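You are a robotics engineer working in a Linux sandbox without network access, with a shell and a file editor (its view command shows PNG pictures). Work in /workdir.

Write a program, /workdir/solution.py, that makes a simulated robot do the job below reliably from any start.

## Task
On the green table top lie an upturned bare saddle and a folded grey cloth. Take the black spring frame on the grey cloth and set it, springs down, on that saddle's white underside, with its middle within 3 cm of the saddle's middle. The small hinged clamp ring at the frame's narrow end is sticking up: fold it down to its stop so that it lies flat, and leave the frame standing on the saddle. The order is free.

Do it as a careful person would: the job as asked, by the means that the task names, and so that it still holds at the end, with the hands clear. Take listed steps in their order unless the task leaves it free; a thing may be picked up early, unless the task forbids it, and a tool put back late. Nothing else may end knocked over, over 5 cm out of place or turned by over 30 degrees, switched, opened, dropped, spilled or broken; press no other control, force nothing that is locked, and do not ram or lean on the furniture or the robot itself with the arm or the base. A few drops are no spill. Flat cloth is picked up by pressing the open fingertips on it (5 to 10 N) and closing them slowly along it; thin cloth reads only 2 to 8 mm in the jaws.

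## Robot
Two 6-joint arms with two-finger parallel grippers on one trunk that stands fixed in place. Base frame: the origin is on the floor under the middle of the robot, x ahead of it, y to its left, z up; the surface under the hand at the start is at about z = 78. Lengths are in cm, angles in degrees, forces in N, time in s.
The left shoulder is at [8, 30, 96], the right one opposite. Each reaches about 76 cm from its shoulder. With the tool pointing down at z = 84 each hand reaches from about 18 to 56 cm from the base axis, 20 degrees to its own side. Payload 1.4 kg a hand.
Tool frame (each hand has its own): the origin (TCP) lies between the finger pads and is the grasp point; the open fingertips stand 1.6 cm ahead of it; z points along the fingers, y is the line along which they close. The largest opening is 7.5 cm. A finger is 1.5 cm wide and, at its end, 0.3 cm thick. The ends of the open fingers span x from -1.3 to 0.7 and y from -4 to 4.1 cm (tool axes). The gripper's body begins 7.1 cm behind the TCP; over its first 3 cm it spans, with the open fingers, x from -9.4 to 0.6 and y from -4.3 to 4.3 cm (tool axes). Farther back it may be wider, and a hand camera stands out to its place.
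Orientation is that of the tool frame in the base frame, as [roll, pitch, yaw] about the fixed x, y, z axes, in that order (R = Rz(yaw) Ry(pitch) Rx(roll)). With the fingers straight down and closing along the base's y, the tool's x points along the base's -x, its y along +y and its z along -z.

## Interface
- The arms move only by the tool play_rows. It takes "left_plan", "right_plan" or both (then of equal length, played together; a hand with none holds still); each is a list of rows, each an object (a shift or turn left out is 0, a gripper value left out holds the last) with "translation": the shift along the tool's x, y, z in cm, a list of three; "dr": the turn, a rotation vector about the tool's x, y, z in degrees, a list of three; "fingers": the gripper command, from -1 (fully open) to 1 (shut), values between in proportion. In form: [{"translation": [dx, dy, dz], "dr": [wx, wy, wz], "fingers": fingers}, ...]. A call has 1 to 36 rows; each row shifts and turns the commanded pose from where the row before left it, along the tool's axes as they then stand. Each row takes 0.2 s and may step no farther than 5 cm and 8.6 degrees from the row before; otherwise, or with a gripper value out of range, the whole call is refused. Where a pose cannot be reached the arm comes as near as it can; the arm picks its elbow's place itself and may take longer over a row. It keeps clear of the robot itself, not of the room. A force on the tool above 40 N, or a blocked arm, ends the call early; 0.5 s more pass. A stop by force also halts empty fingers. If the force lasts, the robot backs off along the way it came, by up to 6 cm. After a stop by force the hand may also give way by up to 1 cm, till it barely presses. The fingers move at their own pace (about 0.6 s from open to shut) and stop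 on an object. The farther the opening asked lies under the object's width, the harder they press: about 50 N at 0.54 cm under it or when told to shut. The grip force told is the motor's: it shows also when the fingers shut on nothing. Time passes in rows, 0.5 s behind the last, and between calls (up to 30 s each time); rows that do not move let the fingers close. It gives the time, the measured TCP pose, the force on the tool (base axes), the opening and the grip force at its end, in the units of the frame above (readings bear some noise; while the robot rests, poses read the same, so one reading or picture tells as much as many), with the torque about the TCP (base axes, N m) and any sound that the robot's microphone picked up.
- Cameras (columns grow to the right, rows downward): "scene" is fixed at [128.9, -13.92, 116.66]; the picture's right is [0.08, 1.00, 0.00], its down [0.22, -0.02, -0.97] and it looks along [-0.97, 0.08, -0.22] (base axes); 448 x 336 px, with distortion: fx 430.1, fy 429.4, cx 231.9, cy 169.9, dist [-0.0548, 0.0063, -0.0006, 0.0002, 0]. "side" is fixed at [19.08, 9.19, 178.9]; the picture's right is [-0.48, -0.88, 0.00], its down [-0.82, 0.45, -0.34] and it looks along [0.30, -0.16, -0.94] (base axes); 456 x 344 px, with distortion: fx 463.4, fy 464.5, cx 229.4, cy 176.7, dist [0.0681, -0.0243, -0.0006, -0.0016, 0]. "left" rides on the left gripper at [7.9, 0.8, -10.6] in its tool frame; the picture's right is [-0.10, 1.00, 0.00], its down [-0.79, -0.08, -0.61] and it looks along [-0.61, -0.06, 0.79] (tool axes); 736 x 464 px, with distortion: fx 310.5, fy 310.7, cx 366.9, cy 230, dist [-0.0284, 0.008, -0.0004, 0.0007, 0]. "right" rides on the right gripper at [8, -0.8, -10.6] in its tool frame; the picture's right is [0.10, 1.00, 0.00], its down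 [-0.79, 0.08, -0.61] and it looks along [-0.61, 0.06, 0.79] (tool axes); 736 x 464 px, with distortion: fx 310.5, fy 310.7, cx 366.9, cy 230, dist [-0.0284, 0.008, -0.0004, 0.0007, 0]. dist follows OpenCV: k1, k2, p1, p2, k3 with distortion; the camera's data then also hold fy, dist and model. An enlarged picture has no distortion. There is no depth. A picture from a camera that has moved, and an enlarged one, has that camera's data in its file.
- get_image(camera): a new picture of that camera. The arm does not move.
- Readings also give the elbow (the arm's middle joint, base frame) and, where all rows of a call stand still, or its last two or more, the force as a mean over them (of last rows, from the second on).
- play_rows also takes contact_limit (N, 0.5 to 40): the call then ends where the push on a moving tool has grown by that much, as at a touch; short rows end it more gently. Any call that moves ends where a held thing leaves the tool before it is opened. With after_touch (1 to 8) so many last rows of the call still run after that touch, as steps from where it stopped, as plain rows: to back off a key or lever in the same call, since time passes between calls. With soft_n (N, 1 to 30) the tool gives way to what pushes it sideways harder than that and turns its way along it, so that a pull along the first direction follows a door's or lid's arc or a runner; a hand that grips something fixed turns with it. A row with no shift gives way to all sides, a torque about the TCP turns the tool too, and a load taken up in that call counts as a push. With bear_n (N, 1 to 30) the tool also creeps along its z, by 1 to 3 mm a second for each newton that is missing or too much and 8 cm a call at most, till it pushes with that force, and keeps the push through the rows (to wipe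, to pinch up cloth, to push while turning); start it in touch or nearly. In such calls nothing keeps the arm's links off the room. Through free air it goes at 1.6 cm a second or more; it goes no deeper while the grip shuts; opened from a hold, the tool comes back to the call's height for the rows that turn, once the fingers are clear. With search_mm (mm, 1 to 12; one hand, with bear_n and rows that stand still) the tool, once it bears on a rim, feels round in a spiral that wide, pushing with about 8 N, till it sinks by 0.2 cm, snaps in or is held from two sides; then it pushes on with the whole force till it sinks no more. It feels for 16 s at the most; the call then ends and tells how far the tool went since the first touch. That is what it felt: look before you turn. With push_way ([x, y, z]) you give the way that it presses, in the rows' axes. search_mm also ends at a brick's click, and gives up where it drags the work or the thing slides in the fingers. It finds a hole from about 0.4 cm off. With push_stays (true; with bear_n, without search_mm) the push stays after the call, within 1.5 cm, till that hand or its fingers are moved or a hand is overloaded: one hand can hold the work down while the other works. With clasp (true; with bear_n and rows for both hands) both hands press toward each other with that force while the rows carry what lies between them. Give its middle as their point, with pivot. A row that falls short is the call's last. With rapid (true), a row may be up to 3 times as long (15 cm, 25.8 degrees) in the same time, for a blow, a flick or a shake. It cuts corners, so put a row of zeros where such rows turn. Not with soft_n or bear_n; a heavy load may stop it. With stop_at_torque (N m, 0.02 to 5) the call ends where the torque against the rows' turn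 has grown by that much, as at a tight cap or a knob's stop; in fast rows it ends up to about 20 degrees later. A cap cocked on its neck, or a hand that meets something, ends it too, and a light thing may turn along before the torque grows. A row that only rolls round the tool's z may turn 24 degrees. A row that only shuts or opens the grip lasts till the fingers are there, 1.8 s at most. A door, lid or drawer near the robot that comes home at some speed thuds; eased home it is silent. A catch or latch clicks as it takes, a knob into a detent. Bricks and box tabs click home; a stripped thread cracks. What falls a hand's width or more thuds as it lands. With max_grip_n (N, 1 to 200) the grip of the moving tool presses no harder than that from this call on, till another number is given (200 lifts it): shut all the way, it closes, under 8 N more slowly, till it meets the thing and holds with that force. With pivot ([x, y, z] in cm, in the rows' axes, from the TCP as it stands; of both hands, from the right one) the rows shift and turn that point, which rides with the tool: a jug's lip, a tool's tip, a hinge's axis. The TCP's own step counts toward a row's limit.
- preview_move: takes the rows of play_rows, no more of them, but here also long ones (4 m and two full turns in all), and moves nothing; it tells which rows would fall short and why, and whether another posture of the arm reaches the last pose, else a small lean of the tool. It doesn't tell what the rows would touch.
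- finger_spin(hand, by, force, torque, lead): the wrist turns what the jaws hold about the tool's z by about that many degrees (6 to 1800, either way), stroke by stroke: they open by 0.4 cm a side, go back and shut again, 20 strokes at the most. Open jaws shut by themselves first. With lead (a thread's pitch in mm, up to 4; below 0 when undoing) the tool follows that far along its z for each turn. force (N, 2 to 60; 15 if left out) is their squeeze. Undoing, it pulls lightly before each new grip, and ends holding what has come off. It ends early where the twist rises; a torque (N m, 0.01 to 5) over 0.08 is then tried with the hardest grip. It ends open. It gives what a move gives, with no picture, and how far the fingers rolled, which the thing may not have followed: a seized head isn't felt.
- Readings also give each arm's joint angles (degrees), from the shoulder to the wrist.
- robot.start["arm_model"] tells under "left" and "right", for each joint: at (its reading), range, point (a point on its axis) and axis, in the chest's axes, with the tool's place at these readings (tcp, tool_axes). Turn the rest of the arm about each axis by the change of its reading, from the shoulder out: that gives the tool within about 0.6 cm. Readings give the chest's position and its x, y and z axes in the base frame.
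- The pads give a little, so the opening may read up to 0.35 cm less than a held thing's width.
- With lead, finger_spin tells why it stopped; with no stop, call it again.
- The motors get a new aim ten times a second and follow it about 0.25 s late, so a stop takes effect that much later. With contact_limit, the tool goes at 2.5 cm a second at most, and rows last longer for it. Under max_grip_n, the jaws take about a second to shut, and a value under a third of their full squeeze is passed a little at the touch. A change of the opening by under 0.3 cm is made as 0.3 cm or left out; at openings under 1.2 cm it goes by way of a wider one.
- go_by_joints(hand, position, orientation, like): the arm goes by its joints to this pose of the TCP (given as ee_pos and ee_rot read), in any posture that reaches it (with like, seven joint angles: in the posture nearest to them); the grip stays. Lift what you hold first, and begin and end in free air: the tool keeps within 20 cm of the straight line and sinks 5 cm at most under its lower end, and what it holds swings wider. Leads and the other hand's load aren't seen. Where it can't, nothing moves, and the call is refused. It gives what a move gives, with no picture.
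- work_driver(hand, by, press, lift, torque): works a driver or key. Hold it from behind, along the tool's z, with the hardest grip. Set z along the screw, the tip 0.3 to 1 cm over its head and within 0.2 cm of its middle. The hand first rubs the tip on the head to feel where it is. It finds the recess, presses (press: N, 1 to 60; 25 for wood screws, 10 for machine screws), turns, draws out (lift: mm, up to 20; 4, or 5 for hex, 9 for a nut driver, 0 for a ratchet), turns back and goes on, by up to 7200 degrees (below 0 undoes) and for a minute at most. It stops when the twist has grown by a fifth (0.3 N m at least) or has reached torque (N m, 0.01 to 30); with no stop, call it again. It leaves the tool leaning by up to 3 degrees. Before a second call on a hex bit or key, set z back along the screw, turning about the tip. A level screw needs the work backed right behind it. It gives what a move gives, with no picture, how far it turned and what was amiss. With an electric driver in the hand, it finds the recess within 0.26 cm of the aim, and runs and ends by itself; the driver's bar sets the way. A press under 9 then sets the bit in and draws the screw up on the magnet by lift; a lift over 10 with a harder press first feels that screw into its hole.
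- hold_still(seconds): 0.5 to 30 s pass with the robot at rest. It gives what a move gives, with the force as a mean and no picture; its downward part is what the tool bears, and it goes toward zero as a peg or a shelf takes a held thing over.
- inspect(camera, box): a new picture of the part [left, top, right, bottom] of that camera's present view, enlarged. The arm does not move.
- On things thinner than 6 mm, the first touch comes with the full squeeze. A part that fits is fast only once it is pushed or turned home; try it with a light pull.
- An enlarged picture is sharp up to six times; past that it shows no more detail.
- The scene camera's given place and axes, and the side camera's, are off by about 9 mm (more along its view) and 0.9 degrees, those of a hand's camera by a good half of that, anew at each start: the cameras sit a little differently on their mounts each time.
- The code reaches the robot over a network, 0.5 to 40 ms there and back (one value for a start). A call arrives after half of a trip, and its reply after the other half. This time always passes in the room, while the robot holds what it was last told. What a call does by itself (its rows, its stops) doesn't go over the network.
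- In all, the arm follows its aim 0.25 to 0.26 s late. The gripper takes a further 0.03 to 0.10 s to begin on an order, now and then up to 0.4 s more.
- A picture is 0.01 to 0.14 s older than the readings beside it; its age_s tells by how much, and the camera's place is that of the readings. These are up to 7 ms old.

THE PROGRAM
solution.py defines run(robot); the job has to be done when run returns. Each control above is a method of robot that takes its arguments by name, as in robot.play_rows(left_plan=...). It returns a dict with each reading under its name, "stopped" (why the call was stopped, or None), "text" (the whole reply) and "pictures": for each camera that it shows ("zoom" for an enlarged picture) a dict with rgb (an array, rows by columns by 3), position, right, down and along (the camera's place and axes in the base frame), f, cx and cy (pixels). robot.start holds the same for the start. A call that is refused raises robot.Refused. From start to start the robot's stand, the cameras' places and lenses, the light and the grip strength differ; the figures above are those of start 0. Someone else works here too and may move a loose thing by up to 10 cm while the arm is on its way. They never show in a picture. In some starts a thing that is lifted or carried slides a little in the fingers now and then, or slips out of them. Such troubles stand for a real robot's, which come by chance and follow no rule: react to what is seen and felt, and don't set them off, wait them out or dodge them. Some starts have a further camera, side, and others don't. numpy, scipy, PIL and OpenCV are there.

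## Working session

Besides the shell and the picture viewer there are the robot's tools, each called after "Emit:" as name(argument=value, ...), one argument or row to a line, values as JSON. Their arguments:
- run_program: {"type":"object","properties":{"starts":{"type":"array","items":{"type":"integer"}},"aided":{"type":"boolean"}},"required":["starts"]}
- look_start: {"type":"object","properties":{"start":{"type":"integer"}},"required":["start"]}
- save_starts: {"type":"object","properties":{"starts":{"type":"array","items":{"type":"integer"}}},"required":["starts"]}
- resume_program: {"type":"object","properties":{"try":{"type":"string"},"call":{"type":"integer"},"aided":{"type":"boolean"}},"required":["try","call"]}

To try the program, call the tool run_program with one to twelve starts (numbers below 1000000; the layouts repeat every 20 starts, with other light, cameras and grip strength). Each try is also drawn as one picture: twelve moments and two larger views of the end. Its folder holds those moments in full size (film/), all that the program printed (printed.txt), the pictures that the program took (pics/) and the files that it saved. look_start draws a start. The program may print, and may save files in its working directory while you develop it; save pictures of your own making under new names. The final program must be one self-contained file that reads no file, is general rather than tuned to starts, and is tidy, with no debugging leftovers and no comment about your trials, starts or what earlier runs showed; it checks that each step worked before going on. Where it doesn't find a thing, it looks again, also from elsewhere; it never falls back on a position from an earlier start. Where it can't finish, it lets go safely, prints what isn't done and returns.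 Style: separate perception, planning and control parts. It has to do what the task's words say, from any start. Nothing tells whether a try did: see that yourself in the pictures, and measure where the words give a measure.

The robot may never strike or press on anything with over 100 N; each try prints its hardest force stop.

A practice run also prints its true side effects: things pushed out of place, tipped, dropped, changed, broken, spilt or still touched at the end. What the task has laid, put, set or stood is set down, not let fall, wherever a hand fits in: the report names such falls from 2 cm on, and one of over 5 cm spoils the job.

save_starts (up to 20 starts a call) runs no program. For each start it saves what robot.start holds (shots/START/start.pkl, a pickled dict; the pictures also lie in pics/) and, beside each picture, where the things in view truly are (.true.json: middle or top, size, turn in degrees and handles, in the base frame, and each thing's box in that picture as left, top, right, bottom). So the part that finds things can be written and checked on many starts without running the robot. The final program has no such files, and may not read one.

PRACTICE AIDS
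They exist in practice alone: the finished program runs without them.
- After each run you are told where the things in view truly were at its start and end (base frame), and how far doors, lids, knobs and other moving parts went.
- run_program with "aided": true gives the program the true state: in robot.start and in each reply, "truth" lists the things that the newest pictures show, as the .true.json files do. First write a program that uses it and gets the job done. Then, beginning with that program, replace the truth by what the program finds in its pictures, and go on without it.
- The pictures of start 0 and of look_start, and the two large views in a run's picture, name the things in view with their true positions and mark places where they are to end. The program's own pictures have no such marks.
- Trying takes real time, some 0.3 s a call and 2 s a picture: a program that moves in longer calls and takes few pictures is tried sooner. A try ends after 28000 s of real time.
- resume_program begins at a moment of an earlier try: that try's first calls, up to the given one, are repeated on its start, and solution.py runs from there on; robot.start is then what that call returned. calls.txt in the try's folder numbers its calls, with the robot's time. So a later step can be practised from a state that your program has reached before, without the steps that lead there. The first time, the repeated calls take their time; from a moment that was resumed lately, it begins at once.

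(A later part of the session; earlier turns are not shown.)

```bash
cd /workdir && cat src/a_head.py src/b_shapes.py src/c_vision.py
```

```text
"""Fold the clamp ring of a saddle's spring frame flat and stand the frame on the upturned saddle.

Lengths are in cm, angles in degrees; a pose is a 4 x 4 matrix in the robot's base frame.
"""
from collections import namedtuple
from contextlib import suppress
from itertools import product

import cv2
import numpy as np
from scipy.ndimage import map_coordinates
from scipy.spatial.transform import Rotation

TABLE_Z = 78.0
HANDS = ("left", "right")


# ----------------------------------------------------------------------------------------------
# Geometry
# ----------------------------------------------------------------------------------------------

def make_pose(rotation=np.eye(3), position=(0, 0, 0)):
    pose = np.eye(4)
    pose[:3, :3], pose[:3, 3] = rotation, position
    return pose


def shift(x, y, z):
    return make_pose(position=(x, y, z))


def turn(axis, angle):
    return make_pose(Rotation.from_euler(axis, angle, degrees=True).as_matrix())


def inverse(pose):
    return make_pose(pose[:3, :3].T, -pose[:3, :3].T @ pose[:3, 3])


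def apply(pose, points):
    return np.asarray(points, float) @ pose[:3, :3].T + pose[:3, 3]


def difference(a, b):
    """Shift and rotation vector, in base axes, that take pose b to pose a."""
    rotation = Rotation.from_matrix(a[:3, :3] @ b[:3, :3].T).as_rotvec(degrees=True)
    return np.r_[a[:3, 3] - b[:3, 3], rotation]


def displaced(pose, change):
    """The pose after a shift and a turn about its own origin, as difference() gives them."""
    rotation = Rotation.from_rotvec(change[3:], degrees=True).as_matrix()
    return make_pose(rotation @ pose[:3, :3], pose[:3, 3] + change[:3])


def gap(a, b):
    """Distance and angle between two poses."""
    change = difference(a, b)
    return np.linalg.norm(change[:3]), np.linalg.norm(change[3:])


def heading(pose):
    return np.degrees(np.arctan2(pose[1, 0] - pose[0, 1], pose[0, 0] + pose[1, 1]))


def lean(pose):
    return np.degrees(np.arccos(np.clip(pose[2, 2], -1, 1)))


def level_at(pose, z):
    """The pose set upright at a height."""
    return shift(*pose[:2, 3], z) @ turn("z", heading(pose))


# ----------------------------------------------------------------------------------------------
# Perception: the shapes of the parts
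# ----------------------------------------------------------------------------------------------
# The spring frame and the saddle have their origins in the middle of the plane where they meet,
# x toward the narrow end and z up.

RAIL_Z = 7.0
RAIL_SPAN = 5.1
HINGE = np.array([1.4, 0.0, 7.3])
RING_MIDDLE, RING_RADIUS, RING_HALF_DEPTH = 2.2, 1.46, 1.0
SPRINGS = ((-5.9, 5.5, 2.42), (-5.9, -5.5, -0.66), (5.95, 3.3, 3.32), (5.95, -3.3, 0.18))  # x, y, phase
PAN_HEIGHT, RIM_HEIGHT, RIM_INSET = 7.8, 0.8, 0.62
PAN_RADII = (12.7, 13.2, 11.7, 10.2, 9.5, 9.3, 9.4, 10.2, 10.8, 11.4, 11.8, 12.3,
             12.5, 12.1, 11.9, 11.5, 10.8, 9.8, 9.6, 9.3, 9.9, 10.5, 12.2, 13.0)

Shape = namedtuple("Shape", "wires solids")  # wires: (points, radius); solids: corners of convex pieces


def circle(radius, count=16):
    angles = np.linspace(0, 2 * np.pi, count, endpoint=False)
    return np.reshape(radius, (-1, 1)) * np.c_[np.cos(angles), np.sin(angles)]


def disc_stack(axis, middle, levels):
    """Corners of a convex turned part; levels holds (place along the axis, radius)."""
    return np.vstack([np.insert(circle(radius) + middle, axis, place, axis=1) for place, radius in levels])


def coil(x, y, phase):
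    turns = 4.82
    along = np.linspace(0, turns, 88)
    radius = np.interp(np.minimum(along, turns - along), (0.73, 1.54), (0.59, 2.1))
    angle = phase + 2 * np.pi * along
    height = np.interp(along, (1.22, turns - 1.22), (0.23, 5.74))
    return np.c_[x + radius * np.cos(angle), y + radius * np.sin(angle), height]


def resampled(corners, step=0.7):
    corners = np.asarray(corners, float)
    way = np.r_[0, np.cumsum(np.linalg.norm(np.diff(corners, axis=0), axis=1))]
    stops = np.linspace(0, way[-1], int(way[-1] / step) + 2)
    return np.stack([np.interp(stops, way, column) for column in corners.T], axis=1)


def frame_body():
    """The spring frame without its ring."""
    wires, solids = [], []
    for x, y, phase in SPRINGS:
        wires.append((coil(x, y, phase), 0.22))
        solids.append(disc_stack(2, (x, y), ((6.13, 1.0), (6.5, 1.0), (7.0, 0.35))))
        solids.append(disc_stack(2, (x, y), ((5.3, 0.65), (6.1, 0.65))))
    for side in (1, -1):
        rail = np.array([(-6.1, 5.33, 6.55), (-4.07, 2.44, 6.7), (-2.4, 2.27, 6.95),
                         (2.97, 2.22, 7.1), (5.05, 2.48, 6.4), (6.03, 2.51, 6.37)]) * (1, side, 1)
        wires.append((resampled(rail), 0.29))
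        wires.append((resampled([(-0.5, 2.3 * side, 7.25), (3.3, 2.3 * side, 7.25)]), 0.52))
        solids.append(disc_stack(1, HINGE[::2], ((1.41 * side, 1.34), (2.87 * side, 1.34))))
        solids.append(disc_stack(1, HINGE[::2], ((2.5 * side, 0.69), (3.89 * side, 0.69))))
    across = np.linspace(-1, 1, 15)
    wires.append((np.c_[-6.6 + 1.2 * across ** 2, 4.9 * across, np.full(15, 5.95)], 0.21))
    wires.append((resampled([(6.43, -3, 6.0), (6.43, 3, 6.0)]), 0.21))
    wires.append((resampled([HINGE - (0, 1.5, 0), HINGE + (0, 1.5, 0)]), 0.4))
    return Shape(wires, solids)


def ring_axes(angle):
    """The ring's place in the frame at a hinge angle (0 is flat): x runs from the hinge through the ring."""
    return shift(*HINGE) @ turn("y", -angle)


def ring_solids(angle):
    arc = np.linspace(-2.55, 2.55, 15)
    wall = np.c_[RING_MIDDLE + RING_RADIUS * np.cos(arc), RING_RADIUS * np.sin(arc)]
    wall = np.vstack([(-0.7, -0.93), wall, (-0.7, 0.93)])
    inner = wall + (np.array([RING_MIDDLE, 0]) - wall) * 0.11
    return [apply(ring_axes(angle), [(*corner, z) for corner in (*wall[i:i + 2], *inner[i:i + 2])
                                     for z in (-RING_HALF_DEPTH, RING_HALF_DEPTH)])
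            for i in range(len(wall) - 1)]


FRAME_BODY = frame_body()
PAN_EDGE = np.c_[circle(PAN_RADII, len(PAN_RADII)), np.zeros(len(PAN_RADII))]
RIM_EDGE = np.c_[circle(np.add(PAN_RADII, RIM_INSET), len(PAN_RADII)), np.full(len(PAN_RADII), RIM_HEIGHT)]
FINGER_SECTIONS = ((1.5, -0.4, 0.15), (-2.5, -3.9, 1.2), (-7.0, -7.8, 2.0))  # tool z, far edge's x, thickness
FINGER_NEAR_EDGE = 0.68


def finger_shape(opening):
    """Both fingers in the tool's axes."""
    return Shape([], [np.array([(x, side * (opening / 2 + y), z) for z, far, thick in FINGER_SECTIONS
                                for x in (far, FINGER_NEAR_EDGE) for y in (0, thick)]) for side in (1, -1)])


# ----------------------------------------------------------------------------------------------
# Perception: fitting the shapes to pictures
# ----------------------------------------------------------------------------------------------

Outline = namedtuple("Outline", "pixels normals depths")  # the normals point to the bright side
Fit = namedtuple("Fit", "pose score seen")  # share of the outline that has an edge, and that is in view
Ring = namedtuple("Ring", "angle lead")
NO_FIT = Fit(np.eye(4), 0.0, 0.0)


def worth(fit):
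    return fit.score * np.sqrt(fit.seen)


class View:
    """An undistorted picture with its camera."""

    def __init__(self, picture):
        self.pose = make_pose(
            Rotation.from_matrix(np.c_[picture["right"], picture["down"], picture["along"]]).as_matrix(),
            picture["position"])
        self.focal = np.array([picture["f"], picture.get("fy", picture["f"])], float)
        self.centre = np.array([picture["cx"], picture["cy"]], float)
        self.rgb = np.asarray(picture["rgb"])
        if picture.get("dist") is not None:
            lens = np.diag([*self.focal, 1.0])
            lens[:2, 2] = self.centre
            maps = cv2.initUndistortRectifyMap(lens, np.asarray(picture["dist"], float), None, lens,
                                               self.rgb.shape[1::-1], cv2.CV_32FC1)
            self.rgb = cv2.remap(self.rgb, *maps, cv2.INTER_LINEAR, borderMode=cv2.BORDER_REPLICATE)
        self.grey = cv2.cvtColor(self.rgb, cv2.COLOR_RGB2GRAY).astype(np.float32)
        self.tone = np.log(cv2.GaussianBlur(self.grey, (0, 0), 0.8) + 20)
        self.free = np.ones(self.grey.shape, np.uint8)

    def project(self, points):
        """Pixels and depths of points in the base frame."""
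        local = apply(inverse(self.pose), points)
        depth = np.maximum(local[..., 2], 0.5)
        return local[..., :2] / depth[..., None] * self.focal + self.centre, depth

    def rays(self, pixels):
        """Directions through pixels, scaled to depth 1."""
        local = np.c_[(np.atleast_2d(pixels) - self.centre) / self.focal, np.ones(len(np.atleast_2d(pixels)))]
        return local @ self.pose[:3, :3].T

    def on_level(self, pixels, z):
        rays = self.rays(pixels)
        return self.pose[:3, 3] + rays * ((z - self.pose[2, 3]) / np.minimum(rays[:, 2:], -1e-3))

    def scale_at(self, point):
        """Pixels per cm."""
        return self.focal[0] / max(self.project(point)[1], 5.0)

    def shows(self, pixels):
        height, width = self.free.shape
        columns, rows = np.round(pixels).astype(int).T
        inside = (columns > 2) & (columns < width - 3) & (rows > 2) & (rows < height - 3)
        return inside & (self.free[rows.clip(0, height - 1), columns.clip(0, width - 1)] > 0)

    def tone_at(self, pixels):
        return map_coordinates(self.tone, [pixels[..., 1], pixels[..., 0]], order=1, mode="nearest")


def subpixel(pixels):
    return np.round(np.clip(pixels, -5000, 5000) * 16).astype(np.int32)


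def depth_picture(view, pose, shape):
    """The shape drawn as the camera would see it: depth where it is, zero elsewhere."""
    pieces = []
    for points, radius in shape.wires:
        pixels, depth = view.project(apply(pose, points))
        run = np.gradient(pixels, axis=0)
        across = run[:, ::-1] * (1, -1) / (np.linalg.norm(run, axis=1, keepdims=True) + 1e-9)
        across *= (radius * view.focal[0] / depth)[:, None]
        one, other = subpixel(pixels + across), subpixel(pixels - across)
        pieces += zip(depth[1:], np.stack([one[:-1], one[1:], other[1:], other[:-1]], axis=1))
    for corners in shape.solids:
        pixels, depth = view.project(apply(pose, corners))
        pieces.append((depth.mean(), cv2.convexHull(subpixel(pixels))))
    picture = np.zeros(view.grey.shape, np.float32)
    for depth, polygon in sorted(pieces, key=lambda piece: -piece[0]):
        if depth > 2:
            cv2.fillConvexPoly(picture, polygon, float(depth), shift=4)
    return picture


def outline_of(depths, bright_outside=True, most=700):
    mask = (depths > 0).astype(np.uint8)
    rows, columns = np.nonzero(mask - cv2.erode(mask, cv2.getStructuringElement(cv2.MORPH_CROSS, (3, 3))))
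    keep = np.unique(np.linspace(0, len(rows) - 1, min(most, len(rows))).astype(int))
    rows, columns = rows[keep], columns[keep]
    soft = cv2.GaussianBlur(mask.astype(np.float32), (0, 0), 1.0)
    slope = np.stack([cv2.Sobel(soft, -1, *order)[rows, columns] for order in ((1, 0), (0, 1))], axis=1)
    size = np.linalg.norm(slope, axis=1)
    clear = size > 1.0
    normals = slope[clear] / size[clear, None] * (-1 if bright_outside else 1)
    return Outline(np.c_[columns, rows][clear].astype(float), normals, depths[rows, columns][clear])


def dark_outline(shape):
    return lambda view, pose: outline_of(depth_picture(view, pose, shape))


def pan_outline(view, pose):
    """Outline of as much of the saddle's white underside as its rim lets the camera see."""
    sectors = [np.array([a, b, 0.8 * b, 0.8 * a]) for a, b in zip(PAN_EDGE, np.roll(PAN_EDGE, 1, axis=0))]
    depths = depth_picture(view, pose, Shape([], sectors))
    middle = depth_picture(view, pose, Shape([], [0.85 * PAN_EDGE]))
    opening = np.zeros(depths.shape, np.uint8)
    cv2.fillPoly(opening, [subpixel(view.project(apply(pose, RIM_EDGE))[0])], 1, shift=4)
    return outline_of(np.where(depths > 0, depths, middle) * opening, bright_outside=False, most=300)


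def nearest_edges(view, outline, reach, contrast=0.1):
    """For each outline point: how far along its normal a dark-to-bright edge lies, and how clear it is."""
    steps = np.arange(-np.ceil(reach) - 2, np.ceil(reach) + 3)
    tones = view.tone_at(outline.pixels[:, None] + steps[:, None] * outline.normals[:, None])
    rise = tones[:, 2:] - tones[:, :-2]
    peak = (rise[:, 1:-1] >= rise[:, :-2]) & (rise[:, 1:-1] >= rise[:, 2:])
    merit = np.tanh(rise[:, 1:-1] / (3 * contrast)) * peak * np.exp(-0.7 * (steps[2:-2] / reach) ** 2)
    best, each = merit.argmax(axis=1), np.arange(len(merit))
    before, at, after = (rise[each, best + i] for i in range(3))
    offset = steps[best + 2] + np.clip(0.5 * (before - after) / np.minimum(before - 2 * at + after, -1e-6), -0.5, 0.5)
    found = outline.pixels + offset[:, None] * outline.normals
    tangents = outline.normals[:, ::-1] * (1, -1)
    skew = np.abs(view.tone_at(found + tangents) - view.tone_at(found - tangents))
    clarity = np.clip(at / contrast - 0.3, 0, 1) * peak[each, best] * (skew < 0.6 * at)
    return offset, clarity * view.shows(outline.pixels)


def agreement(view, outline, roughness=0.09, contrast=0.1):
    """For each outline point, from 0 to 1, whether the picture has its edge within roughness (cm)."""
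    tolerance = np.maximum(1.4, roughness * view.focal[0] / outline.depths)
    offset, clarity = nearest_edges(view, outline, 2 * np.median(tolerance), contrast)
    return clarity / (1 + (offset / tolerance) ** 4)


def fit_pose(view, outline_at, guess, doubt, reaches=(0.8, 0.6, 0.4, 0.3, 0.2, 0.15, 0.15), extent=None,
             roughness=0.09, contrast=0.1):
    """Moves a guessed pose till its outline lies on the picture's edges.

    doubt holds the guess's standard deviations in the order of difference(); reaches are the
    distances, in cm, over which edges are sought in each round; extent is a set of the shape's
    points by which to tell how much of it is in view.
    """
    pose, scale = guess, view.scale_at(guess[:3, 3])
    stiffness = np.diag(1 / np.square(np.asarray(doubt, float)))
    for reach in reaches:
        outline = outline_at(view, pose)
        if len(outline.pixels) < 30:
            return Fit(guess, 0.0, 0.0)
        reach = max(2.0, reach * scale)
        offset, clarity = nearest_edges(view, outline, reach, contrast)
        rays = view.rays(outline.pixels)
        arms = view.pose[:3, 3] + rays * outline.depths[:, None] - pose[:3, 3]
        slant = (outline.normals * (outline.pixels - view.centre)).sum(axis=1)
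        pull = np.c_[outline.normals * view.focal, -slant] @ view.pose[:3, :3].T / outline.depths[:, None]
        slopes = np.c_[pull, np.radians(np.cross(arms, pull))]
        change = np.zeros(6)
        for _ in range(5):
            weights = clarity / (1 + ((offset - slopes @ change) / (0.35 * reach)) ** 2) ** 2 / reach ** 2
            change = np.linalg.solve((slopes.T * weights) @ slopes + stiffness,
                                     (slopes.T * weights) @ offset + stiffness @ difference(guess, pose))
        pose = displaced(pose, change)
    outline = outline_at(view, pose)
    shown = view.shows(outline.pixels)
    if shown.sum() < 30:
        return Fit(guess, 0.0, 0.0)
    score = agreement(view, outline, roughness, contrast)[shown].mean()
    seen = shown.mean() if extent is None else view.shows(view.project(apply(pose, extent))[0]).mean()
    return Fit(pose, float(score), float(seen))


def wire_samples():
    """Points on the frame's wires and the wires' directions there."""
    thin = [points for points, radius in FRAME_BODY.wires if radius < 0.3]
    points = np.vstack(thin)
    runs = np.vstack([np.gradient(wire, axis=0) for wire in thin])
    lengths = np.linalg.norm(runs, axis=1)
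    chosen = np.searchsorted(np.cumsum(lengths), np.arange(0.5, lengths.sum(), 1.5))
    return points[chosen], runs[chosen] / lengths[chosen, None]


WIRE_POINTS, WIRE_RUNS = wire_samples()


def spread_out(view, cues, scale, slack):
    """Maps of a cue, one per direction, widened by slack (cm) and less what is usual around each pixel."""
    size = 2 * int(round(slack * scale)) + 1
    near = cv2.getStructuringElement(cv2.MORPH_ELLIPSE, (size, size))
    maps = np.array([cv2.dilate(cue, near) for cue in cues])
    maps -= 0.7 * cv2.blur(maps.mean(axis=0), (int(3 * scale) + 1,) * 2)
    return np.pad(maps * view.free, ((0, 0), (1, 1), (1, 1)))


def wire_cues(view, scale):
    """For 8 directions over half a turn, how much each pixel looks like a dark wire."""
    tone = cv2.GaussianBlur(view.tone, (0, 0), max(0.3, 0.1 * scale))

    def moved(picture, x, y):
        return cv2.warpAffine(picture, np.float32([[1, 0, x], [0, 1, y]]), picture.shape[::-1],
                              borderMode=cv2.BORDER_REPLICATE)

    ridges = []
    for x, y in circle(max(2.0, 0.42 * scale), 16)[:8]:
        line = (tone + moved(tone, 0.7 * x, 0.7 * y) + moved(tone, -0.7 * x, -0.7 * y)) / 3
        ridges.append(np.maximum(np.minimum(moved(line, -y, x), moved(line, y, -x)) - line, 0))
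    ridges = np.array(ridges)
    return np.tanh(ridges / 0.2) * (ridges >= 0.7 * ridges.max(axis=0))


def edge_cues(view):
    """For 16 directions over a full turn, how much each pixel looks like a step from dark to bright."""
    down, right = np.gradient(view.tone)
    size = np.hypot(right, down)
    return [np.tanh(size / 0.1) * (right * x + down * y > 0.94 * size) for x, y in circle(1).astype(np.float32)]


def votes_for(view, maps, points, directions, shifts):
    """How well points with their directions in the picture match the maps under each of many shifts."""
    layer = np.round(np.arctan2(directions[:, 1], directions[:, 0]) * 8 / np.pi).astype(np.int32) % len(maps)
    local = apply(inverse(view.pose), points).astype(np.float32)
    moves = (shifts @ view.pose[:3, :3]).astype(np.float32)
    near = 1 / np.maximum(local[:, 2] + moves[:, 2:], 1)
    columns, rows = (((local[:, i] + moves[:, i:i + 1]) * near * np.float32(view.focal[i])
                      + np.float32(view.centre[i] + 1.5)).clip(0, maps.shape[2 - i] - 1).astype(np.int32)
                     for i in (0, 1))
    return maps[layer, rows, columns].mean(axis=1)


def wire_votes(view, maps, pose, shifts):
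    points = apply(pose, WIRE_POINTS)
    middle = points + shifts.mean(axis=0)
    runs = view.project(middle + 0.1 * WIRE_RUNS @ pose[:3, :3].T)[0] - view.project(middle)[0]
    return votes_for(view, maps, points, runs, shifts)


def grid(*spans):
    """All points of a regular grid; each span is (half width, step)."""
    axes = [np.arange(-round(half / step), round(half / step) + 1) * step for half, step in spans]
    return np.stack(np.meshgrid(*axes, indexing="ij"), axis=-1).reshape(-1, len(spans))


def best_leads(leads, count):
    """The poses with the most votes, leaving out those that nearly repeat a better one."""
    chosen = []
    for _, pose in sorted(leads, key=lambda lead: -lead[0]):
        if len(chosen) < count and all(np.any(np.greater(gap(pose, other), (1.0, 8))) for other in chosen):
            chosen.append(pose)
    return chosen


def search_frame(view, poses, half_width, doubt, tries=4):
    """Seeks the spring frame at the given poses, each shifted sideways by up to half_width (x, y)."""
    scale = view.scale_at(poses[0][:3, 3])
    cues = wire_cues(view, scale)
    coarse, fine = spread_out(view, cues, scale, 0.45), spread_out(view, cues, scale, 0.15)
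    shifts = grid((half_width[0], 0.7), (half_width[1], 0.7), (0, 1))
    leads = []
    for pose in poses:
        for part in np.array_split(shifts, len(shifts) // 1200 + 1):
            votes = wire_votes(view, coarse, pose, part)
            leads.append((votes.max(), shift(*part[votes.argmax()]) @ pose))
    nudges = grid((0.9, 0.3), (0.9, 0.3), (1.5, 1.5)) @ view.pose[:3, :3].T
    closer = []
    for pose in best_leads(leads, 5 * tries):
        about = pose @ shift(0, 0, 4)
        options = [displaced(about, np.r_[0, 0, 0, twist]) @ shift(0, 0, -4) for twist in grid((4, 4), (4, 4), (4, 4))]
        votes = np.array([wire_votes(view, fine, option, nudges) for option in options])
        option, nudge = np.unravel_index(votes.argmax(), votes.shape)
        closer.append((votes.max(), shift(*nudges[nudge]) @ options[option]))
    fits = [track_frame(view, pose, doubt) for pose in best_leads(closer, tries)]
    return max(fits, key=worth)


def search_saddle(view, poses, half_width, doubt, tries=4):
    """Seeks a white pan in a black rim at the given poses, each shifted sideways by up to half_width."""
    shifts = grid((half_width[0], 0.8), (half_width[1], 0.8), (0, 1))
    height, width = view.tone.shape

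    def tones(points):
        pixels = view.project(points + shifts[:, None])[0]
        columns, rows = np.round(pixels).astype(int).transpose(2, 0, 1)
        inside = (columns >= 0) & (columns < width) & (rows >= 0) & (rows < height)
        return np.where(inside, view.tone[rows.clip(0, height - 1), columns.clip(0, width - 1)], np.nan)

    leads = []
    for pose in poses:
        contrast = tones(apply(pose, 0.84 * PAN_EDGE)) - tones(apply(pose, RIM_EDGE * (1.02, 1.02, 0.8)))
        votes = np.nan_to_num(np.clip(contrast - 0.3, 0, 1)).mean(axis=1)
        leads.append((votes.max(), shift(*shifts[votes.argmax()]) @ pose))
    fits = [track_saddle(view, pose, doubt) for pose in best_leads(leads, tries)]
    return max(fits, key=worth)


def track_saddle(view, guess, doubt):
    return fit_pose(view, pan_outline, guess, doubt, reaches=(1.5, 1.2, 1.0, 0.8, 0.6, 0.5, 0.5),
                    extent=PAN_EDGE, roughness=0.22, contrast=0.25)


def track_frame(view, guess, doubt):
    return fit_pose(view, dark_outline(FRAME_BODY), guess, doubt, extent=WIRE_POINTS)


def refind(view, shape, guesses, half_widths, doubt, scale):
    """Seeks a dark shape's outline close around some guesses; this also works from very near."""
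    maps = spread_out(view, edge_cues(view), scale, 0.14)
    shifts = grid(*((half_width, 0.25) for half_width in half_widths))
    leads = []
    for pose in guesses:
        outline = outline_of(depth_picture(view, pose, shape), most=400)
        if len(outline.pixels) >= 30:
            points = view.pose[:3, 3] + view.rays(outline.pixels) * outline.depths[:, None]
            votes = votes_for(view, maps, points, outline.normals, shifts)
            leads += [(votes[i], shift(*shifts[i]) @ pose) for i in np.argsort(-votes)[:60]]
    fits = [fit_pose(view, dark_outline(shape), pose, doubt, reaches=(0.4, 0.3, 0.3, 0.2, 0.15, 0.15))
            for pose in best_leads(leads, 3)]
    return max(fits, key=lambda fit: fit.score, default=NO_FIT)


def refind_frame(view, guess):
    return refind(view, FRAME_BODY, [guess @ turn("z", yaw) for yaw in (-4, 0, 4)], (2, 2, 1.25),
                  (1, 1, 1, 3, 3, 3), view.scale_at(apply(guess, HINGE)))


def camera_mount(view, tool, opening):
    """The hand camera's true place in the tool's axes, found from the fingertips that it sees."""
    last_row = view.project(apply(tool, (FINGER_NEAR_EDGE, 0, -3.0)))[0][1]
    view.free[int(last_row):] = 0
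    fit = refind(view, finger_shape(opening), [tool], (2, 2, 2), (0.5, 0.5, 0.5, 0.15, 0.15, 0.15),
                 view.scale_at(tool[:3, 3]))
    return Fit(inverse(fit.pose) @ view.pose, fit.score, fit.seen)


def hide_gripper(view, tool, opening):
    """Takes the camera's own gripper out of the part of the picture that counts."""
    body = np.array([(x, y, -7.0) for x in (-9.4, 1.0) for y in (-6.5, 6.5)] + [(1.0, y, -10.5) for y in (-6.5, 6.5)])
    covered = depth_picture(view, tool, Shape([], finger_shape(opening).solids + [body])) > 0
    view.free[cv2.dilate(covered.astype(np.uint8), np.ones((7, 7))) > 0] = 0


def ring_angle_in(view, pose):
    """The hinge angle that the picture bears out best, and its lead over angles well away from it."""
    angles = np.r_[-9:15:1.5, 15:106:3]
    body = (depth_picture(view, pose, FRAME_BODY) > 0).astype(np.uint8)
    open_air = cv2.dilate(body, np.ones((3, 3))) == 0
    votes = np.zeros(len(angles))
    for i, angle in enumerate(angles):
        outline = outline_of(depth_picture(view, pose, Shape([], ring_solids(angle))), most=2000)
        if len(outline.pixels):
            columns, rows = outline.pixels.astype(int).T
            counts = open_air[rows, columns] & view.shows(outline.pixels)
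            votes[i] = (agreement(view, outline)[counts] - 0.35).sum() / view.scale_at(apply(pose, HINGE))
    best = votes.argmax()
    return Ring(float(angles[best]), float(votes[best] - votes[np.abs(angles - angles[best]) > 10].max()))
```

```bash
cd /workdir && cat src/d_scene.py src/e_plan.py
```

```text
# ----------------------------------------------------------------------------------------------
# Perception: finding the parts
# ----------------------------------------------------------------------------------------------

WORK_MIDDLE, WORK_HALF_WIDTH = (54, 0), (20, 40)
PAN_Z = TABLE_Z + PAN_HEIGHT
CLOTH_Z = TABLE_Z + 2.0
SURE_AFAR, SURE_NEAR = 0.6, 0.42  # the least worth of a fit that is believed
DISTANCE_SCALE = 0.982  # a fit puts the frame a little farther from the camera than it is


def variants(pose, yaws, heights):
    return [shift(0, 0, z) @ pose @ turn("z", yaw) for yaw in yaws for z in heights]


def frame_anywhere(view, heights):
    poses = variants(shift(*WORK_MIDDLE, 0), range(0, 360, 10), heights)
    return search_frame(view, poses, WORK_HALF_WIDTH, (3, 3, 1, 3, 3, 10))


def frame_around(view, guess, half_width, yaws=(-8, 0, 8)):
    return search_frame(view, variants(guess, yaws, (-2.5, 0, 2.5)), (half_width, half_width), (2, 2, 2, 6, 6, 6))


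def saddle_anywhere(view):
    poses = variants(shift(*WORK_MIDDLE, PAN_Z), range(0, 360, 15), (0,))
    return search_saddle(view, poses, WORK_HALF_WIDTH, (3, 3, 1, 2, 2, 15))


def saddle_around(view, guess):
    return search_saddle(view, variants(guess, range(-30, 31, 10), (-3, 0, 3)), (13, 13), (3, 3, 2, 3, 3, 10))


def relative_pose(sightings, saddle):
    """The frame's pose in the saddle's axes, from pictures that show both.

    The error in a camera's place drops out between two fits in the same picture. A picture
    counts little along its line of sight, so the lines of several are crossed.
    """
    to_saddle, estimates = saddle[:3, :3].T, []
    for camera, seen_frame, seen_saddle in sightings:
        sight = seen_frame.pose[:3, 3] - camera
        offset = camera + DISTANCE_SCALE * sight - seen_saddle.pose[:3, 3]
        pose = make_pose(seen_saddle.pose[:3, :3].T @ seen_frame.pose[:3, :3], to_saddle @ offset)
        estimates.append((worth(seen_frame) * worth(seen_saddle), pose, to_saddle @ sight))
    best = max(estimates, key=lambda estimate: estimate[0])[1]
    total, pull = np.zeros((6, 6)), np.zeros(6)
    for weight, pose, sight in estimates:
        if np.all(np.less(gap(pose, best), (6, 14))):
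            firmness = np.eye(6)
            firmness[:3, :3] -= 0.97 * np.outer(sight, sight) / (sight @ sight)
            total += weight * firmness
            pull += weight * firmness @ difference(pose, best)
    return displaced(best, np.linalg.solve(total, pull))


def frame_and_saddle(views, frame_guesses, saddle_guess):
    """The saddle's pose, and the frame's pose relative to it (None for what isn't seen)."""
    saddles, sightings = [], []
    for view in views:
        saddle = saddle_around(view, saddle_guess)
        if worth(saddle) >= SURE_NEAR:
            saddles.append(saddle)
            fits = (frame_around(view, guess, 7) for guess in frame_guesses)
            frame = next((fit for fit in fits if worth(fit) >= SURE_NEAR), None)
            if frame is not None:
                sightings.append((view.pose[:3, 3], frame, saddle))
    if not saddles:
        return None, None
    saddle = level_at(max(saddles, key=worth).pose, PAN_Z)
    return saddle, relative_pose(sightings, saddle) if sightings else None


def box_around(view, point, reach):
    """The part of a picture within reach (cm) of a point, or None if the point is out of view."""
    pixel, size = view.project(point)[0], np.array(view.grey.shape[::-1])
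    if np.any(pixel < 0) or np.any(pixel > size):
        return None
    half = np.minimum(reach * view.scale_at(point) * np.array([1, 0.75]), size / 2)
    middle = np.clip(pixel, half, size - half)
    return [int(edge) for edge in (*(middle - half), *(middle + half))]


class FixedCameras:
    """The cameras of the room, however many there are."""

    def __init__(self, robot):
        self.robot = robot
        self.first_views = {name: View(picture) for name, picture in robot.start["pictures"].items()
                            if name not in HANDS}

    def look(self):
        return [View(self.robot.get_image(camera=name)["pictures"][name]) for name in self.first_views]

    def look_at(self, point, reach):
        boxes = {name: box_around(view, point, reach) for name, view in self.first_views.items()}
        return [View(self.robot.inspect(camera=name, box=box)["pictures"]["zoom"])
                for name, box in boxes.items() if box]


# ----------------------------------------------------------------------------------------------
# Planning
# ----------------------------------------------------------------------------------------------

TOOL_DOWN = make_pose(np.diag([-1.0, 1.0, -1.0]))


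def tool_axes(yaw, tilt):
    """The tool pointing down, then tilted forward, then turned about the vertical."""
    return turn("z", yaw) @ turn("y", -tilt) @ TOOL_DOWN


class Kinematics:
    """One arm's joints, to tell beforehand which poses it reaches."""

    def __init__(self, start, hand):
        model = start["arm_model"][hand]
        chest = make_pose(np.array(start["chest axes"], float).T, start["chest position"])
        axes = np.array(model["axis"], float) @ chest[:3, :3].T
        real = np.linalg.norm(axes, axis=1) > 0.5
        self.axes = axes[real] / np.linalg.norm(axes[real], axis=1, keepdims=True)
        self.points = apply(chest, model["point"])[real]
        self.rest = np.array(model["at"], float)[real]
        self.limits = np.array(model["range"], float)[real]
        self.tool = chest @ make_pose(Rotation.from_matrix(np.array(model["tool_axes"]).T).as_matrix(), model["tcp"])

    def bearing(self, point):
        """Direction from the shoulder to a point, seen from above."""
        x, y = (np.asarray(point) - self.points[0])[:2]
        return np.degrees(np.arctan2(y, x))

    def forward(self, angles):
        """The tool's pose, and each joint's point and axis."""
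        chain, points, axes = np.eye(4), [], []
        for point, axis, angle in zip(self.points, self.axes, np.radians(angles - self.rest)):
            points.append(apply(chain, point))
            axes.append(chain[:3, :3] @ axis)
            rotation = cv2.Rodrigues(axis * angle)[0]
            chain = chain @ make_pose(rotation, point - rotation @ point)
        return chain @ self.tool, np.array(points), np.array(axes)

    def margin(self, pose):
        """Degrees left to the nearest joint limit at a pose; negative if the arm can't get there."""
        angles, lever = self.rest.copy(), 15.0
        for _ in range(40):
            tool, points, axes = self.forward(angles)
            error = np.r_[pose[:3, 3] - tool[:3, 3], lever * cv2.Rodrigues(pose[:3, :3] @ tool[:3, :3].T)[0].ravel()]
            if np.linalg.norm(error) < 0.05:
                return float(np.min([angles - self.limits[:, 0], self.limits[:, 1] - angles]))
            slopes = np.vstack([np.cross(axes, tool[:3, 3] - points).T, lever * axes.T])
            step = np.linalg.solve(slopes.T @ slopes + 0.5 * np.eye(6), slopes.T @ error)
            angles = np.clip(angles + np.degrees(step * min(1, 0.4 / np.abs(step).max())), *self.limits.T)
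        return -float(np.linalg.norm(error))


def steps_between(start, end, step, angle):
    """Evenly spaced poses after start, up to end."""
    change = difference(end, start)
    count = int(np.ceil(max(1, np.linalg.norm(change[:3]) / step, np.linalg.norm(change[3:]) / angle)))
    return [displaced(start, change * (i + 1) / count) for i in range(count)]


def viewpoints(hand, target, distance, azimuths, elevations):
    """Tool poses in reach from which the hand's camera sees the target clear of the fingers."""
    mount, sight = hand.mount.pose, np.radians(20)
    line = mount[:3, :3] @ (0, -np.sin(sight), np.cos(sight))
    off_tool = np.degrees(np.arctan2(-line[0], line[2]))
    for azimuth, elevation in product(azimuths, elevations):
        axes = tool_axes(azimuth, 90 - elevation - off_tool)
        pose = shift(*(target - axes[:3, :3] @ (mount[:3, 3] + distance * line))) @ axes
        if hand.arm.margin(pose) > 4:
            yield pose


def table_viewpoint(hand, y):
    """Where a hand looks over one half of the table; None if it can't."""
    return next(viewpoints(hand, np.array([WORK_MIDDLE[0], y, CLOTH_Z]), 42, (-30 * hand.side, 0), (38, 32)), None)


def frame_viewpoint(hand, frame, offsets):
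    """Where a hand looks at the frame, from the first of some directions that it can; None if from none."""
    middle = apply(frame, (0, 0, 4))
    azimuths = [heading(frame) + offset for offset in offsets] + [hand.arm.bearing(middle)]
    return next(viewpoints(hand, middle, 28, azimuths, (37, 30)), None)


def saddle_viewpoint(hand, saddle, other_tool):
    """Where a hand watches the saddle from its own side, out of the other hand's way; None if nowhere."""
    other_hand = apply(other_tool, [(0, 0, -back) for back in (0, 12, 24)])
    azimuths = [-hand.side * azimuth for azimuth in (45, 35, 25, 10)]
    posts = viewpoints(hand, apply(saddle, (0, 0, 4)), 42, azimuths, (33, 27))
    return next((post for post in posts if np.linalg.norm(other_hand - post[:3, 3], axis=1).min() > 18), None)


def parking_place(hand):
    return shift(35, 38 * hand.side, 98) @ tool_axes(0, 10)


def sag(hand, pose):
    """How far a command has to lead the tool, near a pose, to bear the frame's weight."""
    bearing = np.radians(hand.arm.bearing(pose[:3, 3]))
    x, y = np.cos(bearing), np.sin(bearing)
    return np.array([1.6 * x, 1.6 * y, 3.5, 6.5 * y, -6.5 * x, 0])


class FoldPlan:
    """Poses of the shut fingers, in the frame's axes, that fold the ring.

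    A steep ring is pushed over with the fingertips in its hole. That loses its lever toward the
    end, so the last part is pressed down with the fingers' underside on the ring's far edge.
    """

    STEEP = 42

    def __init__(self, yaw):
        self.axes = tool_axes(yaw, 47)

    def behind(self, angle, distance):
        return shift(*apply(ring_axes(angle), (2.7, 0, distance))) @ self.axes @ shift(-0.15, 0, -1.5)

    def over(self, angle, overlap, height):
        edge = apply(ring_axes(angle), (RING_MIDDLE + RING_RADIUS, 0, RING_HALF_DEPTH)) + (0, 0, height)
        return shift(*edge) @ self.axes @ shift(-FINGER_NEAR_EDGE, 0, overlap - 1.5)

    def ready(self, angle):
        return self.behind(angle, 3.4) if angle > self.STEEP else self.over(angle, 0.7, 2.6)

    def push(self, angle, tries):
        """An arc about the hinge; it runs on farther with each try that has failed."""
        return [shift(0.5 * tries * part, 0, 0) @ self.behind(angle + (12 - angle) * part, 0.5)
                for part in np.linspace(0, 1, 6)]

    def press(self, angle):
        return [self.over(angle, 0.8, 0.2), self.over(0, 1.2, -1)]


def plan_fold(hands, frame):
    """The hand that folds the ring, and its plan; None if the ring is out of reach."""
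    for yaw in (0, 15, -15, 30, -30):
        plan = FoldPlan(yaw)
        poses = [frame @ pose for pose in (plan.ready(80), plan.ready(0), plan.over(0, 1.2, 0))]
        margins = [min(map(hand.arm.margin, poses)) for hand in hands]
        if max(margins) > 4:
            return hands[int(np.argmax(margins))], plan
    return None


# The saddle's studs have the springs' pattern. Turned a little, the springs stand between them.
SEATS = (shift(-0.3, -0.2, 0) @ turn("z", -27), shift(-0.3, 0.2, 0) @ turn("z", 27))
GRASPS = [shift(-2.2, 0, RAIL_Z) @ tool_axes(0, tilt) for tilt in (58, 63, 68, 50)]  # on the two rails
APPROACH = (shift(-6, 0, 6), shift(-3, 0, 2.2))
HOVER_Z = PAN_Z + 5.0  # a frame carried at this height clears the saddle's rim
LEAST_MARGIN, AMPLE_MARGIN = 15, 45  # at the joints' limits; a loaded arm is unsteady when nearly straight

CarryPlan = namedtuple("CarryPlan", "hand grasp place")  # the tool on the frame, the frame where it is put


def lowest_point(frame):
    return apply(frame, WIRE_POINTS)[:, 2].min()


def standing(frame):
    """A hand's view of the standing frame, set right by what it must stand on."""
    return frame if lean(frame) > 8 else level_at(frame, PAN_Z if frame[2, 3] > CLOTH_Z + 3 else CLOTH_Z)


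def keeps_clear(hand, tool, saddle):
    """Whether the hand's camera and the lower corners of its body keep off the saddle and the table."""
    points = apply(tool, [hand.mount.pose[:3, 3], (1, 5, -7), (1, -5, -7)])
    x, y, z = apply(inverse(saddle), points).T
    return np.all((points[:, 2] > TABLE_Z + 3) & ((z > RIM_HEIGHT + 2.2) | (np.hypot(x / 18, y / 15.5) > 1)))


def best_carry(hands, frame, places, saddle):
    """The hand, grasp and place with the most room at the joints' limits; None if nothing is in reach."""
    best, most = None, LEAST_MARGIN
    for grasp, hand, place in product(GRASPS, hands, places):
        if most < AMPLE_MARGIN and all(keeps_clear(hand, end @ grasp, saddle) for end in (frame, place)):
            poses = [end @ grasp for end in (frame, frame @ APPROACH[0], place)]
            loaded = [level_at(end, HOVER_Z) @ grasp for end in (frame, place)]
            margin = min(map(hand.arm.margin, poses + [displaced(pose, sag(hand, pose)) for pose in loaded]))
            if margin > most:
                best, most = CarryPlan(hand, grasp, place), margin
    return best


def plan_carry(hands, frame, saddle):
    return best_carry(hands, frame, [saddle @ seat for seat in SEATS], saddle)


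def plan_relay(hands, frame, saddle, free_place):
    """A carry to a free place, with the frame turned so that a hand can take it on to the saddle."""
    stops = [free_place @ turn("z", yaw) for yaw in (0, 40, -40)]
    return best_carry(hands, frame, [stop for stop in stops if plan_carry(hands, stop, saddle)], saddle)
```

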